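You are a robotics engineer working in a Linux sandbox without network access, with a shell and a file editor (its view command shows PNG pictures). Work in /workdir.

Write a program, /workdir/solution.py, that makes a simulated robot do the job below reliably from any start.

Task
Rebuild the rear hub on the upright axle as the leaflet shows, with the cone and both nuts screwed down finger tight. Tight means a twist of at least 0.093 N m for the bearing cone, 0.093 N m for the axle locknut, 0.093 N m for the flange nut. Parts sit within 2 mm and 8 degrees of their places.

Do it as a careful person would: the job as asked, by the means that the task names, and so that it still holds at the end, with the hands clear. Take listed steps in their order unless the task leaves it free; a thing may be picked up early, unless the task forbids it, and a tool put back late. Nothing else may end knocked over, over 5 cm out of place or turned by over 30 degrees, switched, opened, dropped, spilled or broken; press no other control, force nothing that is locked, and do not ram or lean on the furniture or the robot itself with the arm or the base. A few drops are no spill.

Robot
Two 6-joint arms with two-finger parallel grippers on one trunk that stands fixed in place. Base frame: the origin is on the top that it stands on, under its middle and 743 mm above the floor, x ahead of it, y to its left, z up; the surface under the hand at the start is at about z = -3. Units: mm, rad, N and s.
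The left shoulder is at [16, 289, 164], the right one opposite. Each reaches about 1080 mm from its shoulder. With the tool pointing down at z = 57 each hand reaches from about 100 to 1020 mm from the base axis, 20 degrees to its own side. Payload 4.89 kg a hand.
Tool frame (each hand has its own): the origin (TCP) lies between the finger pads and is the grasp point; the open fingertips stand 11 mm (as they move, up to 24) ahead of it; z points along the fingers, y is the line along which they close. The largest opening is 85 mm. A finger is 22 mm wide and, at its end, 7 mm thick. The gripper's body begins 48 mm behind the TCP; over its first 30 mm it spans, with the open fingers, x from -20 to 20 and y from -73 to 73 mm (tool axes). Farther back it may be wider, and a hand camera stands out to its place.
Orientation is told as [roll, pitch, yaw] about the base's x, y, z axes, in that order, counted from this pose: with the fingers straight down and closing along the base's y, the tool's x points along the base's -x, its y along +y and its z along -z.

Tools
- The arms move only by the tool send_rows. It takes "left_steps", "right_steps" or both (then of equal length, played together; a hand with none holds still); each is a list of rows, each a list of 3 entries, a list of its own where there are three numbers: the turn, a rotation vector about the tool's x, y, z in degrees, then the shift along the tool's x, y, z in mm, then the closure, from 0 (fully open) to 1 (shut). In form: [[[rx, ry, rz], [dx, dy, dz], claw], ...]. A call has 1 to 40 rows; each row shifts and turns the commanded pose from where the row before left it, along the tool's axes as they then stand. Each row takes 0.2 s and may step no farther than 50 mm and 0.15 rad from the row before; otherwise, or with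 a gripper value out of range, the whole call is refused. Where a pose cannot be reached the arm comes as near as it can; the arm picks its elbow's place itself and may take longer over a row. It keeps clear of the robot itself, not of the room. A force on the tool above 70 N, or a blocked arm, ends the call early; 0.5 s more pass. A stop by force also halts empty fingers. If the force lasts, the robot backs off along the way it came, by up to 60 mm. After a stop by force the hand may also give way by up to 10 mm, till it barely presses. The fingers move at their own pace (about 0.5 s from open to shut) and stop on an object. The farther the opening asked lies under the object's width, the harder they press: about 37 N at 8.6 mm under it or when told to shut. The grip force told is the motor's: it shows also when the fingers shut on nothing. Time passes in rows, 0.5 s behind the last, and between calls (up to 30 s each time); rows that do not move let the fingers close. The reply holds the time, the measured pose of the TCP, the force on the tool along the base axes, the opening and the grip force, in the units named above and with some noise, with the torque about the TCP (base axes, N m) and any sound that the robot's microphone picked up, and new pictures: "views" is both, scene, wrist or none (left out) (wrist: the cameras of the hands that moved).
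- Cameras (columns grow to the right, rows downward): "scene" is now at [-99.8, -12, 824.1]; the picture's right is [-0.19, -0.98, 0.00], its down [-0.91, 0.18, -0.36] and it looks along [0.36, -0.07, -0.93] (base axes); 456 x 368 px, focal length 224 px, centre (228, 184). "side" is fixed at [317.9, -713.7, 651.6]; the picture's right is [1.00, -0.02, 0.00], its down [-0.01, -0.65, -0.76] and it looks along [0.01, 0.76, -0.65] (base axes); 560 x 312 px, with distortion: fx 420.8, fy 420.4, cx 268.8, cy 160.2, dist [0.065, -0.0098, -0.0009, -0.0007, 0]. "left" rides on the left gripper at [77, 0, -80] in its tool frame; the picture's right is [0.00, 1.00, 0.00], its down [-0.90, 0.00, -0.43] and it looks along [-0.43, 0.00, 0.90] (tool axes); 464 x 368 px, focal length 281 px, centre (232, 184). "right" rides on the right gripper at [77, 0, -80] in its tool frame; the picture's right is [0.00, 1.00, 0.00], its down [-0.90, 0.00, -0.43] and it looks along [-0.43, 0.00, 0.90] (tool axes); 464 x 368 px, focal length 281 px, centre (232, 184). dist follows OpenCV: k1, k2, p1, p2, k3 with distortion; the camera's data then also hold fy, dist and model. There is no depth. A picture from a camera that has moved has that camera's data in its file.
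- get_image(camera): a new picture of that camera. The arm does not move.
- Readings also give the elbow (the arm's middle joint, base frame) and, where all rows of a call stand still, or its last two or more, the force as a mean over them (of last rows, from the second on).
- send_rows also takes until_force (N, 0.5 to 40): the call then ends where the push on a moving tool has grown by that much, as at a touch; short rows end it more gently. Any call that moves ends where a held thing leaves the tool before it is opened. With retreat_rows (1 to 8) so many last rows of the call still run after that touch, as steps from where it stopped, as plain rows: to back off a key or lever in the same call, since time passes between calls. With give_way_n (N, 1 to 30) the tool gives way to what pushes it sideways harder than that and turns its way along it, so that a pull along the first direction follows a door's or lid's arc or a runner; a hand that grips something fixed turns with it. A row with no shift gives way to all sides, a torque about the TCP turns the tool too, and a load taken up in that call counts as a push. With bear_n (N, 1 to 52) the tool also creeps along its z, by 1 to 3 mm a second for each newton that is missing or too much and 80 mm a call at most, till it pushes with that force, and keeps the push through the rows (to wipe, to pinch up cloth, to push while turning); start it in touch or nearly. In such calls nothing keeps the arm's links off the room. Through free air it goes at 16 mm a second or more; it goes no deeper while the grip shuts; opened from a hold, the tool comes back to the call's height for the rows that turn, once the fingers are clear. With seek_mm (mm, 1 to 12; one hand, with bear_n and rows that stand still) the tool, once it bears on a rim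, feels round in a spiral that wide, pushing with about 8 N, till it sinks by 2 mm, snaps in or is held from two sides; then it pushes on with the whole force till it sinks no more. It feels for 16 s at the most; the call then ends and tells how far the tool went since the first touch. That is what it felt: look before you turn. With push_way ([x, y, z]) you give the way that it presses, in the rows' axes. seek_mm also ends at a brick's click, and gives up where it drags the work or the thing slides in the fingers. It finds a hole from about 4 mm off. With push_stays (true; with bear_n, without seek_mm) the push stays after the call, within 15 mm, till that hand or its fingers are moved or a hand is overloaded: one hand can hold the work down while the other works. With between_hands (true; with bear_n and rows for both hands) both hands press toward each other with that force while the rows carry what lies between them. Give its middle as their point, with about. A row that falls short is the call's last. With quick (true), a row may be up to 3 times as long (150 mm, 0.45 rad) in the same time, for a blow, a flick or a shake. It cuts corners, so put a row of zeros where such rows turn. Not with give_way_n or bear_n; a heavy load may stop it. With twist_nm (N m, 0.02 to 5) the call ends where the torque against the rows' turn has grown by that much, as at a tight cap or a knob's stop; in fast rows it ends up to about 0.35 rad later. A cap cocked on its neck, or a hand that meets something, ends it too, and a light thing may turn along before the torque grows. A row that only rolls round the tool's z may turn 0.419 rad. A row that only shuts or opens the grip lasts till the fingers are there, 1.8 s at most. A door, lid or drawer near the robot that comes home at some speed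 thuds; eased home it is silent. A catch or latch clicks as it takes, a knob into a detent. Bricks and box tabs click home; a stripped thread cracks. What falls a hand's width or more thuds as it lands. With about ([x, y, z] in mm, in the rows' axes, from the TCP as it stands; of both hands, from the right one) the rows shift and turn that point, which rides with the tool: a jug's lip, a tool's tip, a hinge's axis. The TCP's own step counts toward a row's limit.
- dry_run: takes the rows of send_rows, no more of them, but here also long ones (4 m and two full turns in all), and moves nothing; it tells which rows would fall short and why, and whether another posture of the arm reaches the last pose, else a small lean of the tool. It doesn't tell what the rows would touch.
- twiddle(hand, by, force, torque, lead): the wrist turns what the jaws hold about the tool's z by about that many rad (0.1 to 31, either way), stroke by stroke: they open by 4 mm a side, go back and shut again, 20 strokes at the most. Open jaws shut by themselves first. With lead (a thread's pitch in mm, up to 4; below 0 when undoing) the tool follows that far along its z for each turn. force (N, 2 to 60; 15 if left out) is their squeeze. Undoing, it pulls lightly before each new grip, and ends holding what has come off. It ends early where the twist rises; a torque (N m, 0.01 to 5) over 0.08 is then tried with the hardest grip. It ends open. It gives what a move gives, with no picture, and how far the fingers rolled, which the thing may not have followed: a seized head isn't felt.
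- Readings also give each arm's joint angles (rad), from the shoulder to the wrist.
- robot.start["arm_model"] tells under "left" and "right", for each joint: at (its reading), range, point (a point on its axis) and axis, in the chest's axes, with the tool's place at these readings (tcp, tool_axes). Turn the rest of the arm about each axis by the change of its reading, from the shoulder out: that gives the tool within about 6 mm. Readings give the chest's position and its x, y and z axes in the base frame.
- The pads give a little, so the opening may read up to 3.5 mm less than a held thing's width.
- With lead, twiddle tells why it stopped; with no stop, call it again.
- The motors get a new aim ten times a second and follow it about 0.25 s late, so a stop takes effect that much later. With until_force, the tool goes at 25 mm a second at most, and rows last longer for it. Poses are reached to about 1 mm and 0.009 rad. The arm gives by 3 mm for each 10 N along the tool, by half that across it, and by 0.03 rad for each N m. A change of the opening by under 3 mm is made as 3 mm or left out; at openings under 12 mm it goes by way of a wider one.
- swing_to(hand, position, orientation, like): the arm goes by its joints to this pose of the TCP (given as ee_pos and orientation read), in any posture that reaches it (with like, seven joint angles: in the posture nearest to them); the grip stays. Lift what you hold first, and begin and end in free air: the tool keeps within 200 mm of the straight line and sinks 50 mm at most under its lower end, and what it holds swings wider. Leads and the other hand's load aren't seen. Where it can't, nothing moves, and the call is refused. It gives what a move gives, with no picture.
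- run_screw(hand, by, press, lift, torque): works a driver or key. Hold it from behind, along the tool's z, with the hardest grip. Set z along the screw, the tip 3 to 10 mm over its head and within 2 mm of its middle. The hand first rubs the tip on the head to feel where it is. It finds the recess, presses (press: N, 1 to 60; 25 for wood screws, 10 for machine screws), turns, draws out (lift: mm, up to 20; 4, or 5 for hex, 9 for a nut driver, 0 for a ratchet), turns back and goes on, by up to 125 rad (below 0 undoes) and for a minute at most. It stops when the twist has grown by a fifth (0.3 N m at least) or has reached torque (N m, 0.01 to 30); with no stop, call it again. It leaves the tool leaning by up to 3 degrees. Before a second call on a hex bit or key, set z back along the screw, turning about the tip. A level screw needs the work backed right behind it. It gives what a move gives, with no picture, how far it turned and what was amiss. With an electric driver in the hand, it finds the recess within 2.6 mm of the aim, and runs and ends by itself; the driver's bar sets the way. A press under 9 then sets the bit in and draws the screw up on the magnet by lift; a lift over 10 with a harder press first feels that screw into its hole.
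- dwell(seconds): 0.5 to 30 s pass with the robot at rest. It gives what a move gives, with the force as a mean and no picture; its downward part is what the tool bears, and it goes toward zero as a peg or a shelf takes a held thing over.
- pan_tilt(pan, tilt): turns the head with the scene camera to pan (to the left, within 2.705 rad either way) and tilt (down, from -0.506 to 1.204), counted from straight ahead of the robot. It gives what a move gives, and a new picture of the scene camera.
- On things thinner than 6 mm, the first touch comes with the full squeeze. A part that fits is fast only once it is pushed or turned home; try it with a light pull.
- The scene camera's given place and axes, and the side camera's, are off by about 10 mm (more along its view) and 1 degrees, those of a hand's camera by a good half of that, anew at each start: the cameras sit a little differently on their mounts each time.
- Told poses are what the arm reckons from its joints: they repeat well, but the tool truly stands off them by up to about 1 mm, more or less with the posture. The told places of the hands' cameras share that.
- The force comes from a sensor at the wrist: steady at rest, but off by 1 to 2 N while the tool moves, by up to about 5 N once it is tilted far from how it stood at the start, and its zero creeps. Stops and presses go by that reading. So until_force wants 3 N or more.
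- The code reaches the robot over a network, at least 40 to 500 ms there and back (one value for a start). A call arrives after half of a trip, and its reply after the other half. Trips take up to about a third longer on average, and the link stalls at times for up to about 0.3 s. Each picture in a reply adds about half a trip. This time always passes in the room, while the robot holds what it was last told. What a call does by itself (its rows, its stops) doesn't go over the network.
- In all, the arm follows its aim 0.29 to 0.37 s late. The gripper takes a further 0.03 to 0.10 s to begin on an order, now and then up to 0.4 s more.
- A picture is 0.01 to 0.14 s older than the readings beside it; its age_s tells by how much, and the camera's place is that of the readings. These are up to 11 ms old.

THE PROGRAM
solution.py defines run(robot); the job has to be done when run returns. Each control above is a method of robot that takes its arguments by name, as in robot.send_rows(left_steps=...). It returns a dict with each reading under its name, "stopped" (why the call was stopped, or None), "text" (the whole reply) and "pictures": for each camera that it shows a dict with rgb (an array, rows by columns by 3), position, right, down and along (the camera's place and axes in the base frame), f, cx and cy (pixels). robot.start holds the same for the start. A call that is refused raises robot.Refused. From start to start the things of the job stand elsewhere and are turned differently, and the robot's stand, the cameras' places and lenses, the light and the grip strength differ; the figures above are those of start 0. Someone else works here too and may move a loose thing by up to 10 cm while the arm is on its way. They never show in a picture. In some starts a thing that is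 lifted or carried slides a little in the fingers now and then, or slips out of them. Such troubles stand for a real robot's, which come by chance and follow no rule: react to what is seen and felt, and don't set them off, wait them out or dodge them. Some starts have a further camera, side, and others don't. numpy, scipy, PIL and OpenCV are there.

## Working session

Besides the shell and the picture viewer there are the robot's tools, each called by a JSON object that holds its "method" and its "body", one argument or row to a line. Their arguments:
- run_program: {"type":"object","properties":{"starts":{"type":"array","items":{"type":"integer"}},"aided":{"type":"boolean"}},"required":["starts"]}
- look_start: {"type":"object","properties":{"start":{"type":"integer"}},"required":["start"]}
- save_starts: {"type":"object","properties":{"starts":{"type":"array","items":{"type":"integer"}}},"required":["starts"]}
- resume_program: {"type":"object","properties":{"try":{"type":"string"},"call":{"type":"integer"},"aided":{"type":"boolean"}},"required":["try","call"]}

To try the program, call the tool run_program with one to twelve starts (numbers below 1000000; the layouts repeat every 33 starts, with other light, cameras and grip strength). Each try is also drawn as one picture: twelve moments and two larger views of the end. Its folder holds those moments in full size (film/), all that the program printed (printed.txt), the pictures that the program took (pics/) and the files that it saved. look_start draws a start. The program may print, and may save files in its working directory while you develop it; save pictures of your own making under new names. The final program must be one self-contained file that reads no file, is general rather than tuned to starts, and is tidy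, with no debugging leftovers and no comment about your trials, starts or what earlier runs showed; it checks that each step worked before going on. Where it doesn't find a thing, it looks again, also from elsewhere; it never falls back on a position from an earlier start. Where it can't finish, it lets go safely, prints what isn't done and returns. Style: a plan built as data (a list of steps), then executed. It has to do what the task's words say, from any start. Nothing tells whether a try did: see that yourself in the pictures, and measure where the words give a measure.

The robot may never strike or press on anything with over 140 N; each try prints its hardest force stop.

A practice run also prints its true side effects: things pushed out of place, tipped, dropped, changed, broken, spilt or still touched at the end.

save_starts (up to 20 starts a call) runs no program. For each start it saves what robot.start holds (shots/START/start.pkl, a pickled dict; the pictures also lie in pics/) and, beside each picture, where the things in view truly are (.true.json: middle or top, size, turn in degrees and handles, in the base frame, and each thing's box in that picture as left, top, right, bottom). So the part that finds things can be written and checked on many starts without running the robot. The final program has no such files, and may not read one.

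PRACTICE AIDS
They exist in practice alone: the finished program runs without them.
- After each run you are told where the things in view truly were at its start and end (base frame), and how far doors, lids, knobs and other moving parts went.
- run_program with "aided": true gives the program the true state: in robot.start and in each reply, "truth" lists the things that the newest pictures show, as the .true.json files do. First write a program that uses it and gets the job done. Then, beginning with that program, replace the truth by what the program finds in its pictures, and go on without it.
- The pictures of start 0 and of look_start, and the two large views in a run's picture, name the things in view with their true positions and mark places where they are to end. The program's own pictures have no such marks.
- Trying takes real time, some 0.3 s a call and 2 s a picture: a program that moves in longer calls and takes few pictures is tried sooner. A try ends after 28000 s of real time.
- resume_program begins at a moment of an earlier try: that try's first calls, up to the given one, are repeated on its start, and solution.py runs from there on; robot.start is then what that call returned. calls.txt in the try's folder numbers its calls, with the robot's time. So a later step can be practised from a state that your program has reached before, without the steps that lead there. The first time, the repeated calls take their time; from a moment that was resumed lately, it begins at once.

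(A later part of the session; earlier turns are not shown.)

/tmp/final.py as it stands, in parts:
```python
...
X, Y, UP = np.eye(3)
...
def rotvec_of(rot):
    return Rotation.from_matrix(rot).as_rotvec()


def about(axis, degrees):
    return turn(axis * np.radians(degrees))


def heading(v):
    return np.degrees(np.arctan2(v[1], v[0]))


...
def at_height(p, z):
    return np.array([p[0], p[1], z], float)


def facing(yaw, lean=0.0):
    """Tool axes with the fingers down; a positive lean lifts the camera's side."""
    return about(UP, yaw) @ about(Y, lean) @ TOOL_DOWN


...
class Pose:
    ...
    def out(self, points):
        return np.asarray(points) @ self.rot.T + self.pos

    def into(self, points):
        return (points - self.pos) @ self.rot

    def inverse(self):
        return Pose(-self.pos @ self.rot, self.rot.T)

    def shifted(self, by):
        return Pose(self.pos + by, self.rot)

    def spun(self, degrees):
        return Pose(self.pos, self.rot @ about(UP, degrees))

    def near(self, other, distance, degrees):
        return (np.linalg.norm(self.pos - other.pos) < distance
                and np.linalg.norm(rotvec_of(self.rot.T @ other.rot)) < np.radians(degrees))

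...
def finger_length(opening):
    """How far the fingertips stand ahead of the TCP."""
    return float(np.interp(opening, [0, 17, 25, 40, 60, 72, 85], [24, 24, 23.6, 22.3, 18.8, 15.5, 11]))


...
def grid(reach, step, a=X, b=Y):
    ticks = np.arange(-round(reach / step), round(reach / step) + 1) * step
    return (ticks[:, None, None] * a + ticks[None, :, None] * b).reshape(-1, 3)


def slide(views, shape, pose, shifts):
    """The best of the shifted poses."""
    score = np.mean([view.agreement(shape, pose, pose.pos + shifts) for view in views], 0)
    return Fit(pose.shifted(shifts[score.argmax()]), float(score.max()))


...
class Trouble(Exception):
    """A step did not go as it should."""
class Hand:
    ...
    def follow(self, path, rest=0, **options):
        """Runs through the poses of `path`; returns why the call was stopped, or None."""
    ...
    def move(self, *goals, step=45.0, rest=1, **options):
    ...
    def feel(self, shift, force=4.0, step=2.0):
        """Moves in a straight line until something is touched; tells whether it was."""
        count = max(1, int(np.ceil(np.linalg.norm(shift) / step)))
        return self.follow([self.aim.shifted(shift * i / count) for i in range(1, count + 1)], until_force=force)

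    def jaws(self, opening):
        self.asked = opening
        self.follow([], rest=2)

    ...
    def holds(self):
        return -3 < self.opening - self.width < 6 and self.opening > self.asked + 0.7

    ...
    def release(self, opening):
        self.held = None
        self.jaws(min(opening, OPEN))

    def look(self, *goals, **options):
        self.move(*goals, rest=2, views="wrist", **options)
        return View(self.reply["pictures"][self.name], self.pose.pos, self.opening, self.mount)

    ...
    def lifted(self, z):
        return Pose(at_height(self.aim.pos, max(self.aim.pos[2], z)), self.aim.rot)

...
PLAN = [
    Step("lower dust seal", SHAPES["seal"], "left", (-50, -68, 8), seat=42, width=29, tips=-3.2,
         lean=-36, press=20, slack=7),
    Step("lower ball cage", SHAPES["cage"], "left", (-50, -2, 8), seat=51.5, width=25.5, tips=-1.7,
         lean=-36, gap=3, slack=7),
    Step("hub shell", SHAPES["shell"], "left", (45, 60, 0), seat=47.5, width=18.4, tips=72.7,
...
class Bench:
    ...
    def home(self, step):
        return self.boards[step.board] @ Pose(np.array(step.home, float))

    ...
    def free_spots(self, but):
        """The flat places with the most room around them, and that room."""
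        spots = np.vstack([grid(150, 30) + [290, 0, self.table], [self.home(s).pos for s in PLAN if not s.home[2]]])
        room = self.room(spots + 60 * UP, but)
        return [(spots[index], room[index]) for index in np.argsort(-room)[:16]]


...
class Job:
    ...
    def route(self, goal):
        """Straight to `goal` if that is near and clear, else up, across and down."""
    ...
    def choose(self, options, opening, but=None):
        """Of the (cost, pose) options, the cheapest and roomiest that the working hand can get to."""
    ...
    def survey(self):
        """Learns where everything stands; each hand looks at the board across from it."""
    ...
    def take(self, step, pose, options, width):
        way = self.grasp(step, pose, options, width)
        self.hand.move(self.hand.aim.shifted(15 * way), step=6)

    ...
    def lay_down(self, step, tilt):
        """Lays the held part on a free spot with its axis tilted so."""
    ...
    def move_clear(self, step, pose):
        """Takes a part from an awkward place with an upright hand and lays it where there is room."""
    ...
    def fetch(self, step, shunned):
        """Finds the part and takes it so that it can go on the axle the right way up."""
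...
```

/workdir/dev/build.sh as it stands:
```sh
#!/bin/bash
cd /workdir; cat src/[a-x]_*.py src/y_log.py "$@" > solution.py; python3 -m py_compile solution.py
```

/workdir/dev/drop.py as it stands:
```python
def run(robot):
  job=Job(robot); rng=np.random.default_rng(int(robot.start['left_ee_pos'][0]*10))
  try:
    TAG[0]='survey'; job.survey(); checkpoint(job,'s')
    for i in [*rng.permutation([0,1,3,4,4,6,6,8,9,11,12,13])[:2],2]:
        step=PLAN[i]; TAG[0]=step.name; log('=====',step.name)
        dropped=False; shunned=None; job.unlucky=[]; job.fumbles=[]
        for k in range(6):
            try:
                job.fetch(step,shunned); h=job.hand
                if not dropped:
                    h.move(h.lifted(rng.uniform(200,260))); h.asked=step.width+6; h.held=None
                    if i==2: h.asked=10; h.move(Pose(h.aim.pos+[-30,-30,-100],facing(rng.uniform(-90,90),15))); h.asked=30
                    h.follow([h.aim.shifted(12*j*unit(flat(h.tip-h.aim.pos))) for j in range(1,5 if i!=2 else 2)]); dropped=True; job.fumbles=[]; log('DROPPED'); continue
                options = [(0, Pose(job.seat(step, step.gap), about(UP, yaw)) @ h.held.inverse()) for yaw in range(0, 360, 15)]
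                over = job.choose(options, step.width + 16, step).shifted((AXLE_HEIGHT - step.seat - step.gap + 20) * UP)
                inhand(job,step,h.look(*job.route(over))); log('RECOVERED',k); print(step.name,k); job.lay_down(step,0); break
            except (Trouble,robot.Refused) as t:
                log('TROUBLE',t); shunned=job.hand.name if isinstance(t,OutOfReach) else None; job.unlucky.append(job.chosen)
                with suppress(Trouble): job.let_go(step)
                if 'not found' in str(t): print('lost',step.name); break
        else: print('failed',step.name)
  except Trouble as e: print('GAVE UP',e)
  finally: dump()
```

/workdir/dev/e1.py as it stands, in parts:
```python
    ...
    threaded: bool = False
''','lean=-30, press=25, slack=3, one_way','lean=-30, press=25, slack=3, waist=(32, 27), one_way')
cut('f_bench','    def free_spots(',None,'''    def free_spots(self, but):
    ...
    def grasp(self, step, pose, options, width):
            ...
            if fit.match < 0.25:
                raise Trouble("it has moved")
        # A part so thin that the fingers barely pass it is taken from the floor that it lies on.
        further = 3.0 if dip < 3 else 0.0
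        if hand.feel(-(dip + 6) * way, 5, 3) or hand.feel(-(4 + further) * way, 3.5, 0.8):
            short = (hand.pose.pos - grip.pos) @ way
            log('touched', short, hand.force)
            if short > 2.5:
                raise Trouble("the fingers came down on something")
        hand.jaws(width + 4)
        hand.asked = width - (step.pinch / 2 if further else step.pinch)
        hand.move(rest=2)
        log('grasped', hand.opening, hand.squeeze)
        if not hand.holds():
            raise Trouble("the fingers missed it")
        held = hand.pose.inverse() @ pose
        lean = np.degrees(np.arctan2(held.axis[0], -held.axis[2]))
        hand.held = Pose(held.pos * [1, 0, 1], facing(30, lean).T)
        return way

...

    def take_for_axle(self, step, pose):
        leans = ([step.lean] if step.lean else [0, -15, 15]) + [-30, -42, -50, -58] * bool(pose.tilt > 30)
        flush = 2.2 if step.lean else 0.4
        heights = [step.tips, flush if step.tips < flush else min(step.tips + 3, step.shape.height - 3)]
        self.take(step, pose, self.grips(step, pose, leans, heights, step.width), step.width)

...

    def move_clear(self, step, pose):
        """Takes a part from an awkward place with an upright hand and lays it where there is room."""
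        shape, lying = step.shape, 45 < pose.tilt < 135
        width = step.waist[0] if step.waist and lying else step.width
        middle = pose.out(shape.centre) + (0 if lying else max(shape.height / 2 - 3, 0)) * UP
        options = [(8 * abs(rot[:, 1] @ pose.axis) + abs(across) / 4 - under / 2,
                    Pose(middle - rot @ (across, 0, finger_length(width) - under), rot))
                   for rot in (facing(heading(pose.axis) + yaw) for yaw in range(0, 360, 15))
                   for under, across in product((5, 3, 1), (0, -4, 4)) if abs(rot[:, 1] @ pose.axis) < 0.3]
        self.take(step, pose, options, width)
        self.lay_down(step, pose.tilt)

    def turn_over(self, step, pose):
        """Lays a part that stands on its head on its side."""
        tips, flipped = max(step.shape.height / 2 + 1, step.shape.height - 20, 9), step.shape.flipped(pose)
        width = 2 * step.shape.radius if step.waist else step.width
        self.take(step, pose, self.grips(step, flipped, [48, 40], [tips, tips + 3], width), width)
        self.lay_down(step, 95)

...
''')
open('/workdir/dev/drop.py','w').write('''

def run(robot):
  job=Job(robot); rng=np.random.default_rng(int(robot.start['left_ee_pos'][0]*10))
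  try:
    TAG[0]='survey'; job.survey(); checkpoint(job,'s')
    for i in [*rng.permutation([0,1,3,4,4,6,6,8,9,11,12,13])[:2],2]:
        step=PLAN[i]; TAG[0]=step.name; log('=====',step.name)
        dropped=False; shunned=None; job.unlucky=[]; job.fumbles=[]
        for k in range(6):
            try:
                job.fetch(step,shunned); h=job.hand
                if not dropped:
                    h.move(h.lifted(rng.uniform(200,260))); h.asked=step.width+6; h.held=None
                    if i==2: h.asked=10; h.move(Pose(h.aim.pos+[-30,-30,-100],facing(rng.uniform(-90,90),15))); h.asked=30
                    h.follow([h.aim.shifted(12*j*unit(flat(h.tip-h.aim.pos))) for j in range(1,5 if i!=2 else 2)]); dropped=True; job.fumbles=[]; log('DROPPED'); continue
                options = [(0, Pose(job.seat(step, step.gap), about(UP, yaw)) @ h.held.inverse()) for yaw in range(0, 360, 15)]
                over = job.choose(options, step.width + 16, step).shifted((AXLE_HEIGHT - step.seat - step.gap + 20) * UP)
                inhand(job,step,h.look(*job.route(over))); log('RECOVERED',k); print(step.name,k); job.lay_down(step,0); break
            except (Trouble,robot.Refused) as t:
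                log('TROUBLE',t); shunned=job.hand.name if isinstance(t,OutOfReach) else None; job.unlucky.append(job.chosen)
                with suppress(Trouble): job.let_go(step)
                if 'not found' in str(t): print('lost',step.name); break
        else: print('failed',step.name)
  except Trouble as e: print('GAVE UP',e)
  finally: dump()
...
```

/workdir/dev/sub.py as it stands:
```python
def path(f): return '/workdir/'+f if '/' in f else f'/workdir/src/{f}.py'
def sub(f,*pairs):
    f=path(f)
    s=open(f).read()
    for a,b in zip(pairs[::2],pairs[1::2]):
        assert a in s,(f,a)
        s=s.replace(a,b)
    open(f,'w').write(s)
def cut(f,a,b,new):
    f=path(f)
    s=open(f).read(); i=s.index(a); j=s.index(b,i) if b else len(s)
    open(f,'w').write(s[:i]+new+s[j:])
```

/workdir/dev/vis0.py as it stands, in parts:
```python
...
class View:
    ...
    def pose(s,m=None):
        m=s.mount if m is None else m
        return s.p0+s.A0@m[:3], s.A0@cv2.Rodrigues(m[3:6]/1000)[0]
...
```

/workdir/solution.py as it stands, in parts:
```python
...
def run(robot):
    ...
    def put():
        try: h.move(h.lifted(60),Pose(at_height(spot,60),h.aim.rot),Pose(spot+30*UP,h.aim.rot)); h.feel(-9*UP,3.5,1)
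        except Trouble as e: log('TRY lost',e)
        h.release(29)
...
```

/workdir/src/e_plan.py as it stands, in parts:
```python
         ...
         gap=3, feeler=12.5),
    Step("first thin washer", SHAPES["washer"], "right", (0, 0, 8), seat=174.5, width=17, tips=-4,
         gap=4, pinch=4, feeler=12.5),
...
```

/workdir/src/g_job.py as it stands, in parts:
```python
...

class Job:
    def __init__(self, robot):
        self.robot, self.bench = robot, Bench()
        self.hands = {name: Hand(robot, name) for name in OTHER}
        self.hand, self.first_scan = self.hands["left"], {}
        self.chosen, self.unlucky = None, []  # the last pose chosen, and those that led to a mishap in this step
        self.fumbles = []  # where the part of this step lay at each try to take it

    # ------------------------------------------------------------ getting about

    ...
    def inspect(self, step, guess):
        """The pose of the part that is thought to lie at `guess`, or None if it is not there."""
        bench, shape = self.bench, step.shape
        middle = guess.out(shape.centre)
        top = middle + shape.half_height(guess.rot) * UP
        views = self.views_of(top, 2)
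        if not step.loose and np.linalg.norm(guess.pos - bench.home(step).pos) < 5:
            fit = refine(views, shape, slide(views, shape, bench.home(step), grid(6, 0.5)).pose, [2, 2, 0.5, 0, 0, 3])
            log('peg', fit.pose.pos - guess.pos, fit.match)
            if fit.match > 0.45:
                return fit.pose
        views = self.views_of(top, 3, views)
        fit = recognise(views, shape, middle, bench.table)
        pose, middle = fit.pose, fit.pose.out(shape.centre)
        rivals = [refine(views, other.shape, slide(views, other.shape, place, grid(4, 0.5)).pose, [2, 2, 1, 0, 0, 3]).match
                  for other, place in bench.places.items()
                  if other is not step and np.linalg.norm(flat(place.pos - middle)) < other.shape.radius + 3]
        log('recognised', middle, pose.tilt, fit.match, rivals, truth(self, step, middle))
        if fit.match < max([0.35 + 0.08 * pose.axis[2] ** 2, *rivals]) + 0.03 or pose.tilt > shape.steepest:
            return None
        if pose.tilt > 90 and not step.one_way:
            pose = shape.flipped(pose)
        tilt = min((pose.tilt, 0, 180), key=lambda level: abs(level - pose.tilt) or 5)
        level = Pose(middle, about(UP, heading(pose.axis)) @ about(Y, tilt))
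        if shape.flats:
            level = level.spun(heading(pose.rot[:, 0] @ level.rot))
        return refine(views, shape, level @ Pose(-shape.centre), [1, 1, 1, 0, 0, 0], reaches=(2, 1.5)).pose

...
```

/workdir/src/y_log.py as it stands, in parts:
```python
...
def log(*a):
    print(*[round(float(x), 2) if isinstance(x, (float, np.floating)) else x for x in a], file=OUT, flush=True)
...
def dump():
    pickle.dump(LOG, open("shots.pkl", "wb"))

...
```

```bash
cd /workdir; grep -h TRY runs/035_*/log.txt | cut -c5-120 | sort -n -k1,1 -k2,2 -k3,3
```

```text
lost the left hand did not get to its place: stopped in row 5 (left hand): the arm was blocked (hand on something ou
15 5 0 2 0 | 5.07 0.01 -0.4 | 0.3 -0.4 15.8 0.8 1.2 | False 15.5 0.0 0 
15 5 0 2 0 | 6.1 5.74 1.2 | 0.0 0.2 14.8 0.1 1.4 | False 14.8 0.0 0 
15 5 11 2 2 | 6.76 5.94 4.2 | -0.1 3.6 15.2 0.3 1.4 | False 14.8 0.0 0 
15 7 0 4 0 | 7.17 -0.19 -0.6 | 2.5 -1.2 13.0 0.0 1.7 | False 13.0 0.0 0 
15 7 11 2 0 | 8.58 5.94 -0.4 | 0.0 -0.7 15.2 0.1 1.3 | False 15.2 0.1 0 
15 7 22 4 2 | 8.09 3.01 3.6 | -1.6 0.5 13.0 0.3 1.4 | False 13.0 0.1 0 
15 9 0 2 2 | 8.92 0.24 5.1 | 0.1 5.5 16.8 18.2 1.5 | True 16.8 18.3 0 [-8.48  0.44 23.71]
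15 9 0 4 0 | 10.86 7.14 0.4 | 0.0 -0.1 12.4 0.1 1.3 | False 12.8 0.0 0 
15 9 0 4 2 | 10.7 7.24 4.5 | -0.3 4.1 13.2 1.1 1.3 | False 13.2 0.0 0 
15 9 22 4 0 | 8.86 0.01 -0.3 | 1.4 1.8 13.3 1.1 1.4 | False 13.0 0.0 0 
15 11 0 4 0 | 12.66 7.54 0.7 | 0.0 0.0 13.2 0.1 1.4 | False 13.2 0.1 0 
15 11 11 2 2 | 11.35 0.44 5.4 | 1.3 7.4 14.4 0.0 5.9 | False 14.4 0.0 0 
15 11 22 2 0 | 12.8 7.24 0.8 | -0.1 0.5 15.1 0.1 1.4 | False 15.1 0.1 0 
15 11 22 4 0 | 12.22 6.24 0.0 | 0.2 -0.2 13.2 0.3 1.4 | False 13.2 0.1 0 
25 5 11 2 0 | 7.33 4.26 0.2 | -0.1 0.1 14.4 0.1 1.4 | False 14.4 0.1 0 
25 5 11 2 2 | 6.89 3.66 4.7 | -0.2 3.5 15.2 1.3 1.4 | False 14.8 0.2 0 
25 5 22 2 0 | 6.54 2.76 0.1 | 0.0 -0.2 14.8 0.0 1.4 | False 14.8 0.0 0 
25 5 22 4 0 | 6.43 2.56 0.1 | 0.1 0.3 13.2 0.1 1.4 | False 13.2 0.0 0 
25 5 22 4 0 | 7.0 2.96 0.5 | 0.0 -0.1 13.2 0.2 1.4 | False 13.2 0.2 0 
25 7 22 4 0 | 7.68 0.37 1.6 | 1.2 3.4 13.2 1.5 1.4 | False 12.4 0.1 0 
25 9 0 2 0 | 11.03 5.36 1.3 | -0.1 1.0 14.8 0.0 1.4 | False 14.8 0.1 0 
25 9 11 2 2 | 11.09 5.56 3.5 | 0.0 3.3 15.2 0.8 1.4 | False 14.8 0.1 0 
25 9 22 4 0 | 11.38 5.67 1.6 | 0.2 1.7 13.2 0.1 1.4 | False 13.2 0.1 0 
25 11 0 4 0 | 13.51 5.96 0.5 | 0.0 0.0 12.8 0.1 1.4 | False 12.8 0.1 0 
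25 11 0 4 0 | 13.56 6.96 0.3 | -0.1 -0.8 13.2 0.1 1.4 | False 13.2 0.1 0 
25 11 22 2 2 | 11.04 -0.06 3.8 | 1.2 5.8 14.4 0.1 6.0 | False 14.4 0.0 0 
35 5 0 2 0 | 6.44 1.2 0.8 | -0.2 0.0 14.4 0.1 1.3 | False 14.4 0.1 0 
35 5 0 4 0 | 6.59 -0.1 0.3 | 0.3 0.3 13.6 0.1 1.6 | False 13.2 0.1 0 
35 5 11 2 0 | 6.53 1.3 0.2 | 0.0 0.1 14.8 0.0 1.4 | False 14.8 0.1 0 
35 7 0 2 0 | 7.84 0.17 -1.2 | 0.1 -1.5 15.8 2.0 5.9 | True 15.8 2.3 0 [-7.12  0.54 26.07]
35 7 0 4 2 | 7.75 -0.33 2.9 | 0.4 -1.6 12.2 0.1 2.1 | False 12.2 0.0 0 
35 7 11 4 2 | 8.71 2.7 4.1 | -1.2 2.0 12.8 0.1 1.3 | False 12.8 0.1 0 
35 9 0 2 0 | 11.49 4.1 1.5 | 0.0 1.1 15.2 0.0 1.4 | False 15.2 0.0 0 
35 9 11 4 0 | 11.35 4.2 0.2 | 0.0 -0.2 13.2 0.0 1.4 | False 13.2 0.1 0 
35 9 22 4 0 | 9.38 0.8 0.3 | 0.4 2.2 13.2 0.1 1.4 | False 13.2 0.0 0 
35 9 22 4 2 | 9.23 -0.1 4.9 | 0.2 4.7 12.4 0.1 6.0 | False 13.2 0.1 0 
35 11 11 4 0 | 12.61 3.8 0.1 | 0.0 0.1 13.2 0.1 1.4 | False 13.2 0.0 0 
35 11 22 2 0 | 11.5 2.3 1.1 | 0.0 0.9 15.1 0.1 1.4 | False 15.1 0.0 0 
35 11 22 2 0 | 11.6 2.8 1.3 | 0.0 1.1 15.1 0.0 1.4 | False 15.1 0.0 0 
35 11 22 4 2 | 10.44 0.2 5.8 | 0.2 6.9 12.8 0.0 1.4 | False 13.2 0.0 0 
45 7 11 2 0 | 8.5 0.62 1.9 | 1.2 0.9 15.1 0.0 1.4 | False 15.1 0.0 0 
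45 7 22 4 0 | 8.33 -0.08 1.7 | 0.3 2.0 14.4 1.3 6.0 | False 13.6 0.0 0 
45 11 0 2 0 | 10.3 0.52 1.3 | -0.1 2.2 17.2 18.9 1.5 | True 17.2 18.5 0 [-10.58  -0.04  23.46]
45 11 11 4 0 | 12.9 3.62 -0.4 | 0.1 -0.4 12.8 0.1 1.4 | False 12.8 0.1 0 
45 11 22 2 0 | 10.84 1.22 0.1 | 0.4 0.7 15.2 0.1 1.3 | False 15.2 0.1 0 
45 11 22 4 0 | 10.2 -0.18 1.0 | 0.3 1.4 14.4 1.5 1.4 | False 13.2 0.1 0 
45 11 22 4 0 | 10.31 0.72 1.2 | 0.7 1.7 12.8 0.2 1.4 | False 12.8 0.0 0 
```

```bash
cd /workdir && cat > dev/thin.py <<'EOF'


def run(robot):
  job=Job(robot)
  try:
    job.survey(); b=job.bench
    step=PLAN[9]; job.fetch(step,None); h=job.hand
    spot=max(b.free_spots(step),key=lambda s:s[1]-abs(s[0][0]-330)/8-abs(s[0][1]+50)/10)[0]; log('TRY spot',spot)
    def put():
        try:
            opts=[(0,Pose(spot+10*UP,about(UP,y))@h.held.inverse()) for y in range(0,360,20)]
            h.move(*job.route(job.choose(opts,29,step))); h.feel(-14*UP,3.5,1)
        except Trouble as e: log('TRY lost',e)
        h.release(29); h.move(h.lifted(70))
    put()
    rng=np.random.default_rng(int(robot.start['left_ee_pos'][0]*10))
    def washer(): return min((t for t in h.reply['truth'] if t['name']=='thin washer'),key=lambda t:np.linalg.norm(t['centre']-spot))
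    for k in range(32):
        lean,across,rel,pinch,push=rng.choice([10,20,32,45]),rng.choice([8.5,10]),rng.choice([0,4,8,12,17,22]),rng.choice([1.2,2,4]),rng.choice([0,2,2])
        if rel>15 and pinch>3: pinch=0
        h.asked=40; h.look(h.lifted(70)); t=washer()
        p=at_height(np.array(t['centre']),b.table); h.asked=22
        opts=[(0,Pose(p+(11-across)*np.sin(np.radians(lean))*UP-rot@(-across*s,0,24),rot)) for s in (1,-1) for y in range(0,360,45) for rot in [facing(t['yaw']+rel+y,s*lean)]]
        opts=[(np.linalg.norm(rotvec_of(g.rot.T@h.aim.rot))/10,g) for _,g in opts]
        try: g=job.choose(opts,22,step)
        except Trouble: continue
        h.move(*job.route(g.shifted(5*UP))); h.feel(-12*UP,3.5,0.8)
        if push: h.follow([h.aim.shifted(-push*UP)],rest=1)
        z0,f0=h.pose.pos[2]-g.pos[2],h.force[2]
        t0=h.reply['clock']; zz=h.pose.pos[2]; ac=-h.pose.into(p+0.9*UP)[0]
        h.jaws(17-pinch); z1,f1,o1,s1=h.pose.pos[2]-zz,h.force[2],h.opening,h.squeeze; dt=h.reply['clock']-t0
        held=h.pose.inverse()@Pose(p)
        try:
            h.move(h.aim.shifted(22*UP),step=6); h.look()
        except Trouble as e: h.look()
        y0=t['yaw']; t=washer()
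        ok=t['centre'][2]>b.table+6
        log('TRY',rel,lean,across,pinch,push,'|',ac,z0,f0,'|',z1,o1,s1,dt,'|',ok,h.squeeze,t['tilt'],t['yaw']-y0)
        if ok: h.held=held; put()
        else: h.release(29)
  except Trouble as e: print('GAVE UP',e)
  finally: dump()
EOF
dev/build.sh dev/thin.py
```

```text
(no output)
```

{"method": "run_program", "body": {
  "starts": [140,8,133],
  "aided": true
}}

```text
start 140: the program crashed; ended at 572 s after 239 calls; force stops 0; side effects: none; picture: runs/036_start140/film.png
truly, at the start (base frame, mm): hub shell middle [341.0, 241.0, 46.0], turned -23.0 degrees; freehub body middle [129.0, 104.0, 15.0], turned 30.0 degrees; wide shim middle [260.0, 262.0, 15.0], turned -96.0 degrees; dust seal middle [246.0, 125.0, 17.0], turned -96.0 degrees; ball cage middle [303.0, -145.0, 17.0], turned -86.0 degrees; dust seal middle [312.0, -281.0, 17.0], turned -86.0 degrees; axle spacer middle [243.0, -149.0, 18.0], turned -86.0 degrees; thin washer middle [248.0, -217.0, 15.0], turned -86.0 degrees; thin washer middle [252.0, -285.0, 15.0], turned -86.0 degrees; serrated washer middle [188.0, -221.0, 15.0], turned -86.0 degrees; bearing cone middle [298.0, 90.0, 15.0], turned -65.0 degrees; axle locknut middle [183.0, -153.0, 17.0], turned -86.0 degrees; flange nut middle [193.0, -289.0, 20.0], turned -86.0 degrees; hub leaflet middle [515.0, -63.0, 130.0], turned -92.0 degrees; club jersey middle [343.0, -517.0, 33.0], its own corners (two of the hem, then the upper outer ends) [[264.0, -505.0, -1.0], [341.0, -494.0, -1.0], [350.0, -617.0, -2.0], [290.0, -439.0, 0.0]], the middle of its top edge [430.0, -578.0, -1.0], 17% lying open; shell board middle [303.0, 188.0, 7.0], turned -96.0 degrees
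truly, at the end (base frame, mm): 
Traceback (most recent call last):
  File "solution.py", line 1474, in run
    h.asked=40; h.look(h.lifted(70)); t=washer()
                                        ~~~~~~^^
  File "solution.py", line 1470, in washer
    def washer(): return min((t for t in h.reply['truth'] if t['name']=='thin washer'),key=lambda t:np.linalg.norm(t['centre']-spot))
                         ~~~^^^^^^^^^^^^^^^^^^^^^^^^^^^^^^^^^^^^^^^^^^^^^^^^^^^^^^^^^^^^^^^^^^^^^^^^^^^^^^^^^^^^^^^^^^^^^^^^^^^^^^^^^
ValueError: min() iterable argument is empty

start 8: the program ran to its end; ended at 854 s after 372 calls; force stops 0; side effects: none; picture: runs/036_start8/film.png
truly, at the start (base frame, mm): hub shell middle [341.0, 241.0, 45.0], turned -23.0 degrees; freehub body middle [129.0, 104.0, 14.0], turned 30.0 degrees; wide shim middle [260.0, 262.0, 14.0], turned -96.0 degrees; ball cage middle [253.0, 191.0, 16.0], turned -96.0 degrees; dust seal middle [246.0, 125.0, 16.0], turned -96.0 degrees; ball cage middle [303.0, -145.0, 16.0], turned -86.0 degrees; dust seal middle [312.0, -281.0, 16.0], turned -86.0 degrees; axle spacer middle [243.0, -149.0, 17.0], turned -86.0 degrees; thin washer middle [248.0, -217.0, 14.0], turned -86.0 degrees; thin washer middle [252.0, -285.0, 14.0], turned -86.0 degrees; serrated washer middle [188.0, -221.0, 14.0], turned -86.0 degrees; bearing cone middle [298.0, 90.0, 14.0], turned -65.0 degrees; axle locknut middle [183.0, -153.0, 16.0], turned -86.0 degrees; flange nut middle [193.0, -289.0, 19.0], turned -86.0 degrees; hub leaflet middle [515.0, -63.0, 129.0], turned -92.0 degrees; club jersey middle [343.0, -517.0, 32.0], its own corners (two of the hem, then the upper outer ends) [[264.0, -505.0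, -2.0], [341.0, -494.0, -2.0], [350.0, -617.0, -3.0], [290.0, -439.0, -1.0]], the middle of its top edge [430.0, -578.0, -2.0], 17% lying open
truly, at the end (base frame, mm): hub shell middle [341.0, 241.0, 45.0], turned -23.0 degrees; freehub body middle [129.0, 104.0, 14.0], turned 30.0 degrees; wide shim middle [260.0, 262.0, 14.0], turned -96.0 degrees; ball cage middle [253.0, 191.0, 16.0], turned -96.0 degrees; dust seal middle [246.0, 125.0, 16.0], turned -96.0 degrees; ball cage middle [303.0, -145.0, 16.0], turned -86.0 degrees; dust seal middle [312.0, -281.0, 16.0], turned -86.0 degrees; axle spacer middle [243.0, -149.0, 17.0], turned -86.0 degrees; thin washer middle [379.0, -59.0, -3.0], turned 14.0 degrees; thin washer middle [252.0, -285.0, 14.0], turned -86.0 degrees; serrated washer middle [188.0, -221.0, 14.0], turned -86.0 degrees; bearing cone middle [298.0, 90.0, 14.0], turned -65.0 degrees; axle locknut middle [183.0, -153.0, 16.0], turned -86.0 degrees; flange nut middle [193.0, -289.0, 19.0], turned -86.0 degrees; axle stand middle [277.0, -19.0, 97.0], turned -95.0 degrees; hub leaflet middle [515.0, -63.0, 129.0], turned -92.0 degrees

start 133: the program crashed; ended at 724 s after 339 calls; force stops 0; side effects: none; picture: runs/036_start133/film.png
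truly, at the start (base frame, mm): hub shell middle [335.0, 246.0, 42.0], turned -92.0 degrees; freehub body middle [123.0, 60.0, 11.0], turned 70.0 degrees; wide shim middle [241.0, 260.0, 11.0], turned -92.0 degrees; ball cage middle [238.0, 188.0, 14.0], turned -92.0 degrees; dust seal middle [235.0, 122.0, 13.0], turned -92.0 degrees; ball cage middle [329.0, -187.0, 14.0], turned -109.0 degrees; dust seal middle [285.0, -316.0, 13.0], turned -109.0 degrees; axle spacer middle [272.0, -168.0, 14.0], turned -109.0 degrees; thin washer middle [250.0, -232.0, 11.0], turned -109.0 degrees; thin washer middle [229.0, -297.0, 11.0], turned -109.0 degrees; serrated washer middle [194.0, -213.0, 12.0], turned -109.0 degrees; bearing cone middle [359.0, -45.0, 2.0], turned -171.0 degrees; axle locknut middle [216.0, -149.0, 13.0], turned -109.0 degrees; flange nut middle [172.0, -277.0, 16.0], turned -109.0 degrees; hub leaflet middle [527.0, 7.0, 126.0], turned -102.0 degrees; shell board middle [288.0, 188.0, 3.0], turned -92.0 degrees
truly, at the end (base frame, mm): 
Traceback (most recent call last):
  File "solution.py", line 1474, in run
    h.asked=40; h.look(h.lifted(70)); t=washer()
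                                        ~~~~~~^^
  File "solution.py", line 1470, in washer
    def washer(): return min((t for t in h.reply['truth'] if t['name']=='thin washer'),key=lambda t:np.linalg.norm(t['centre']-spot))
                         ~~~^^^^^^^^^^^^^^^^^^^^^^^^^^^^^^^^^^^^^^^^^^^^^^^^^^^^^^^^^^^^^^^^^^^^^^^^^^^^^^^^^^^^^^^^^^^^^^^^^^^^^^^^^
ValueError: min() iterable argument is empty
```

```bash
cd /workdir; grep -h TRY runs/036_*/log.txt | cut -c5-120 | sort -n -k1,1 -k2,2 -k4,4
```

```text
spot [380.    0.   -6.2]
spot [380.   -60.    -3.36]
spot [380.   -60.    -1.77]
lost the left hand did not get to its place: stopped in row 13 (left hand): the held thing left the tool; the comman
lost the left hand did not get to its place: stopped in row 17 (left hand): the held thing left the tool; the comman
lost the left hand did not get to its place: stopped in row 2 (left hand): the held thing left the tool; the command
lost the left hand did not get to its place: stopped in row 40 (left hand): the held thing left the tool; the comman
lost the left hand did not get to its place: stopped in row 9 (left hand): the held thing left the tool; the command
0 10 10.0 1.2 0 | 9.82 -1.27 1.5 | 0.1 16.7 1.5 1.4 | True 1.5 0 0.0
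0 10 10.0 4.0 2 | -9.21 -0.58 4.5 | 0.2 16.8 20.8 1.7 | True 20.4 180 1.0
0 10 10.0 4.0 2 | 9.84 -0.34 5.9 | 0.2 16.9 20.8 1.7 | True 20.4 1 0.0
0 20 10.0 4.0 0 | 9.69 -1.24 1.3 | 0.2 16.7 20.1 1.5 | True 20.4 0 0.0
0 32 8.5 2.0 0 | -8.14 -0.72 1.8 | 0.2 17.2 2.1 6.0 | True 3.1 0 -1.0
0 32 8.5 2.0 2 | -8.33 -0.18 7.1 | 0.1 16.9 20.7 1.6 | True 20.8 0 1.0
0 32 8.5 2.0 2 | -8.47 -0.52 3.3 | 0.2 16.8 20.2 1.6 | True 20.6 0 1.0
0 45 10.0 1.2 2 | 8.84 -1.47 5.7 | 0.2 17.3 9.0 1.4 | True 8.9 0 0.0
0 45 8.5 1.2 2 | 8.37 -1.37 6.5 | 0.1 16.0 0.0 1.4 | False 0.1 0 -8.0
0 45 8.5 1.2 2 | 9.15 -0.35 7.5 | 0.1 17.3 3.9 6.0 | True 3.4 0 0.0
0 45 8.5 2.0 2 | 8.38 -1.37 5.1 | 0.2 17.3 19.1 1.3 | False 0.1 0 -11.0
0 45 10.0 4.0 2 | 9.46 -0.35 6.4 | 0.0 17.3 20.8 2.0 | True 21.0 180 0.0
4 10 8.5 1.2 0 | 8.32 -0.34 0.1 | 0.2 16.9 7.1 1.3 | True 7.4 0 4.0
4 10 10.0 2.0 2 | 10.13 -0.68 5.1 | 0.2 16.8 21.2 1.6 | True 21.2 3 1.0
4 10 8.5 2.0 2 | -8.42 -0.24 6.6 | 0.1 16.9 2.2 5.9 | True 2.5 0 1.0
4 10 8.5 2.0 2 | 8.45 -0.88 5.1 | 0.2 17.2 2.6 1.2 | True 2.2 0 1.0
4 10 10.0 4.0 2 | -8.91 -0.58 4.9 | 0.2 16.8 21.1 2.0 | True 20.5 0 2.0
4 10 10.0 4.0 2 | 9.66 -1.47 6.0 | 0.2 16.7 19.6 1.6 | True 19.5 4 2.0
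4 10 8.5 4.0 2 | -8.51 -0.24 6.3 | 0.2 16.9 20.5 1.8 | True 20.4 1 2.0
4 20 10.0 1.2 2 | -9.48 -0.75 5.5 | 0.1 17.2 2.1 6.0 | True 1.8 0 1.0
4 20 10.0 2.0 0 | 9.98 -0.01 1.3 | 0.1 17.3 3.3 6.0 | True 3.4 0 1.0
4 20 10.0 4.0 0 | -9.8 -0.55 1.0 | 0.2 16.8 21.1 2.0 | True 20.4 0 6.0
4 20 10.0 4.0 0 | 9.83 -0.55 -1.3 | 0.1 16.8 6.1 5.9 | True 5.7 0 0.0
4 32 10.0 1.2 2 | -9.45 -0.92 6.1 | 0.1 17.2 8.0 1.4 | True 8.6 0 0.0
4 32 10.0 2.0 0 | 9.47 -0.38 1.9 | 0.1 17.3 2.9 5.9 | True 3.3 0 0.0
4 32 10.0 2.0 2 | 9.11 -1.41 5.4 | 0.1 15.1 0.7 1.4 | False 0.1 0 0.0
4 32 8.5 2.0 0 | -9.25 -0.28 1.9 | 0.2 17.3 21.3 1.5 | True 20.4 0 0.0
4 32 10.0 4.0 2 | 9.54 -1.61 5.9 | 0.2 17.3 18.8 1.6 | True 18.6 1 2.0
4 45 10.0 1.2 0 | 9.07 -0.49 -1.6 | 0.1 17.2 2.9 6.0 | True 2.8 0 0.0
4 45 10.0 1.2 2 | 8.93 -1.37 6.4 | 0.5 15.7 0.1 2.2 | False 0.0 0 -7.0
4 45 10.0 2.0 0 | 9.48 -0.15 2.3 | 0.1 17.3 3.6 5.9 | True 3.7 0 0.0
8 10 10.0 2.0 0 | 9.93 -0.24 0.3 | 0.6 16.6 0.8 5.9 | False 0.2 0 2.0
8 10 8.5 2.0 2 | -8.31 -0.44 6.9 | 1.6 14.8 0.2 1.7 | False 0.1 180 1.0
8 20 10.0 2.0 2 | -9.46 -0.75 4.6 | 0.2 17.2 3.7 6.0 | False 0.0 0 2.0
8 20 8.5 2.0 2 | -8.01 -1.34 5.6 | 0.5 15.1 10.2 1.9 | False 0.0 0 -6.0
8 20 8.5 2.0 2 | -8.12 -0.75 5.9 | 1.5 15.2 0.1 1.9 | False 0.0 0 0.0
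8 20 8.5 4.0 2 | 8.48 -0.21 6.7 | 1.4 13.0 0.0 1.7 | False 0.0 0 -1.0
8 32 10.0 2.0 2 | 9.89 -0.52 3.7 | 1.5 14.8 0.0 1.7 | False 0.1 0 1.0
8 32 8.5 2.0 0 | 8.31 -0.62 -1.3 | 0.1 15.2 0.2 1.6 | False 0.1 0 -3.0
8 32 8.5 4.0 2 | 8.48 -0.28 7.3 | 0.3 13.3 0.0 2.0 | False 0.1 0 -87.0
8 45 10.0 4.0 2 | 9.54 -1.17 6.7 | 0.1 17.3 19.6 1.3 | True 19.4 2 11.0
8 45 8.5 4.0 2 | 9.22 -0.15 7.2 | 0.2 12.2 0.8 1.4 | False 0.1 0 -16.0
12 10 8.5 2.0 0 | 9.88 5.92 -0.5 | 0.4 15.2 0.1 1.3 | False 0.0 0 0.0
12 10 8.5 2.0 2 | 8.4 -0.68 5.1 | 0.7 15.6 1.0 1.4 | False 0.2 0 0.0
12 20 8.5 2.0 2 | -8.19 -0.21 6.7 | 0.2 16.6 1.5 6.0 | False 0.0 0 0.0
12 32 10.0 4.0 0 | -10.07 -0.32 -0.8 | 1.3 14.0 1.3 6.0 | False 0.0 0 3.0
12 32 10.0 4.0 2 | 15.07 9.98 7.9 | -2.4 12.4 0.0 1.3 | False 0.1 0 0.0
12 32 8.5 4.0 0 | 7.81 -1.21 0.1 | 0.2 12.8 0.2 1.3 | False 0.0 0 -1.0
12 32 8.5 4.0 2 | -8.58 -0.82 5.7 | 0.1 12.8 0.0 1.4 | False 0.1 0 -35.0
12 45 10.0 1.2 2 | 9.59 -0.55 8.4 | 0.1 15.8 0.0 1.3 | False 0.1 0 -12.0
12 45 10.0 4.0 0 | 9.41 -0.69 -1.5 | 0.2 12.8 0.0 1.4 | False 0.1 0 -2.0
12 45 10.0 4.0 2 | 9.0 -1.27 5.2 | 0.3 12.4 0.1 1.4 | False 0.1 0 -16.0
17 10 8.5 0 2 | -8.35 -0.34 5.7 | 0.2 17.6 1.4 1.3 | False 0.1 0 2.0
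17 10 10.0 2.0 0 | 10.11 -0.58 0.4 | 1.1 16.4 1.9 5.9 | False 0.0 180 1.0
17 10 10.0 2.0 2 | -9.93 -0.54 6.0 | 1.9 14.8 0.1 1.4 | False 0.2 0 0.0
17 20 10.0 0 0 | 9.6 -0.31 1.4 | 0.2 17.3 0.1 1.3 | False 0.1 0 0.0
17 20 10.0 1.2 0 | 8.63 -1.24 1.3 | 0.5 16.4 0.8 2.0 | False 0.1 0 0.0
17 20 10.0 1.2 2 | -10.22 -0.21 7.0 | 0.2 17.3 1.7 2.0 | False 0.0 0 0.0
17 20 8.5 2.0 2 | -8.61 -0.45 3.8 | -0.1 16.8 2.6 6.0 | False 0.2 0 -1.0
17 32 8.5 0 0 | 9.03 -0.28 2.9 | 0.2 17.3 0.3 1.3 | False 0.0 0 0.0
17 32 8.5 0 2 | 8.56 -0.28 6.9 | 0.1 18.0 2.2 6.0 | False 0.0 0 0.0
17 32 10.0 2.0 2 | 9.96 -0.48 7.3 | 0.2 13.0 1.2 1.3 | False 0.1 0 -1.0
17 45 10.0 0 0 | 9.41 -0.69 -1.5 | 0.2 16.8 0.1 1.6 | False 0.0 0 -10.0
17 45 10.0 0 2 | 9.32 -0.59 4.5 | 0.1 16.4 0.0 1.5 | False 0.1 0 -11.0
17 45 10.0 1.2 2 | 8.71 -1.17 5.7 | 0.1 15.1 0.2 2.0 | False 0.1 0 -17.0
17 45 10.0 2.0 2 | 9.48 -0.59 3.0 | 0.4 14.8 0.0 2.1 | False 0.0 0 -8.0
17 45 8.5 2.0 0 | 8.26 -0.69 -1.0 | 0.1 15.2 0.0 1.3 | False 0.0 0 -1.0
22 10 8.5 2.0 2 | 8.3 -0.24 6.4 | 1.3 14.8 0.1 1.8 | False 0.0 0 0.0
22 20 10.0 0 2 | -9.62 -1.34 5.3 | 0.1 18.0 1.9 1.3 | False 0.2 0 1.0
22 20 8.5 0 2 | 8.5 -0.35 4.1 | 0.2 17.6 1.1 1.4 | False 0.0 0 0.0
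22 20 8.5 1.2 0 | 8.6 -0.55 -1.1 | 0.5 15.9 0.3 1.4 | False 0.1 0 0.0
22 32 10.0 0 2 | 9.66 -0.62 4.3 | 0.1 18.0 1.7 1.4 | False 0.1 180 0.0
22 32 10.0 1.2 2 | 9.74 -0.48 7.5 | 0.6 15.5 5.7 1.3 | False 0.1 0 -1.0
22 32 10.0 2.0 0 | 14.18 9.08 0.8 | -0.1 15.2 0.1 1.4 | False 0.1 0 0.0
22 45 8.5 0 2 | 8.22 -1.17 6.2 | -0.2 16.7 0.1 1.8 | False 0.0 0 -8.0
```

```bash
cd /workdir && grep -h "^grasped" runs/0[23][0-9]_*/log.txt | awk '$3<12' | sort | uniq -c | sort -k4,4n | awk '{printf "%s/%s ", $3,$4}'; echo; python3 - <<'EOF'
import sys; sys.path.insert(0,'/workdir/dev')
from sub import *
sub('e_plan',"waist=(32, 27)","waist=(37, 27)")
sub('g_job','''class Job:
''','''class Missed(Trouble):
    """The fingers shut without getting hold of the part."""


class Job:
''',
"abs(level - pose.tilt) or 5)","abs(level - pose.tilt) or 110 / shape.radius)",
'''                raise Trouble("the fingers came down on something")
        hand.jaws(width + 4)
        hand.asked = width - (step.pinch / 2 if further else step.pinch)
''','''                raise Trouble("the fingers came down on something")
            hand.follow([hand.aim.shifted(-0.6 * further * way)])
        hand.jaws(width + 4)
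        hand.asked = width - (4 if further else step.pinch)
''',
'''        if not hand.holds():
            raise Trouble("the fingers missed it")
''','''        if not hand.holds() or hand.squeeze < 5:
            raise Missed("the fingers missed it")
''',
'''    def take_for_axle(self, step, pose):
''','''    def lies_flat(self, step, pose):
        return step.shape.height < 3 and pose.tilt < 15 and not pose.near(self.bench.home(step), 4, 181)

    def nip(self, step, pose, leans):
        """Takes a thin part off a flat top with the fingertips' corners, from side after side until they bite."""
        hand, width = self.hand, step.width
        options = [(0, pose @ Pose(0.8 * UP, facing(spin, lean)) @ Pose(np.sign(lean) * 9.5 * X - finger_length(width) * UP))
                   for spin, lean in product(range(0, 360, 15), leans)]
        grip = pose.inverse() @ self.choose(options, width + 12, step)
        for spin in (0, 9, 18, -18, -9, 4, 13, -13, -4):
            with suppress(Missed, OutOfReach):
                return self.take(step, pose, [(0, pose.spun(spin) @ grip)], width)
            hand.release(width + 12)
            view = hand.look(hand.lifted(pose.pos[2] + 45))
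            pose = slide([view], step.shape, pose, grid(6, 0.5)).pose
        raise Missed("the fingers got no hold of its rim")

    def take_for_axle(self, step, pose):
        if self.lies_flat(step, pose):
            return self.nip(step, pose, [step.lean] if step.lean else [10, -10])
''')
cut('g_job',"    def move_clear","    def turn_over",'''    def move_clear(self, step, pose):
        """Takes a part from an awkward place in whatever way there is room for, and lays it on a free spot."""
        shape, lying = step.shape, 45 < pose.tilt < 135
        width = step.waist[0] if step.waist and lying else step.width
        middle = pose.out(shape.centre) + (0 if lying else max(shape.height / 2 - 3, 0)) * UP
        rots = [(lean, facing(heading(pose.axis) + yaw, lean)) for yaw, lean in product(range(0, 360, 15), (0, 20, -20))]
        options = [(8 * abs(rot[:, 1] @ pose.axis) + abs(lean) / 10 + abs(across) / 4 - under / 2,
                    Pose(middle - rot @ (across, 0, finger_length(width) - under), rot))
                   for (lean, rot), under, across in product(rots, (5, 3, 1), (0, -5, 5))
                   if abs(rot[:, 1] @ pose.axis) < 0.3]
        if self.lies_flat(step, pose):
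            self.nip(step, pose, [10, -10, 25, -25])
        else:
            self.take(step, pose, options, width)
        self.lay_down(step, pose.tilt)

''')
sub('dev/drop.py',"[*rng.permutation([0,1,3,4,4,6,6,8,9,11,12,13])[:2],2]","[9,*rng.permutation([3,10,12])[:2],*rng.permutation([0,1,4,6,8,11,13,2])[:1]]")
EOF
dev/build.sh dev/drop.py
```

```text
13.3/0.0 14.0/0.0 14.8/0.0 20.8/0.0 17.3/0.0 10.1/0.1 12.8/0.1 13.3/0.1 18.1/0.1 12.4/0.2 15.5/0.2 17.6/0.3 18.1/0.5 14.3/0.6 8.6/0.8 23.2/5.3 23.1/5.5 23.2/5.6 23.7/5.7 23.1/6.1 23.6/7.5 
```

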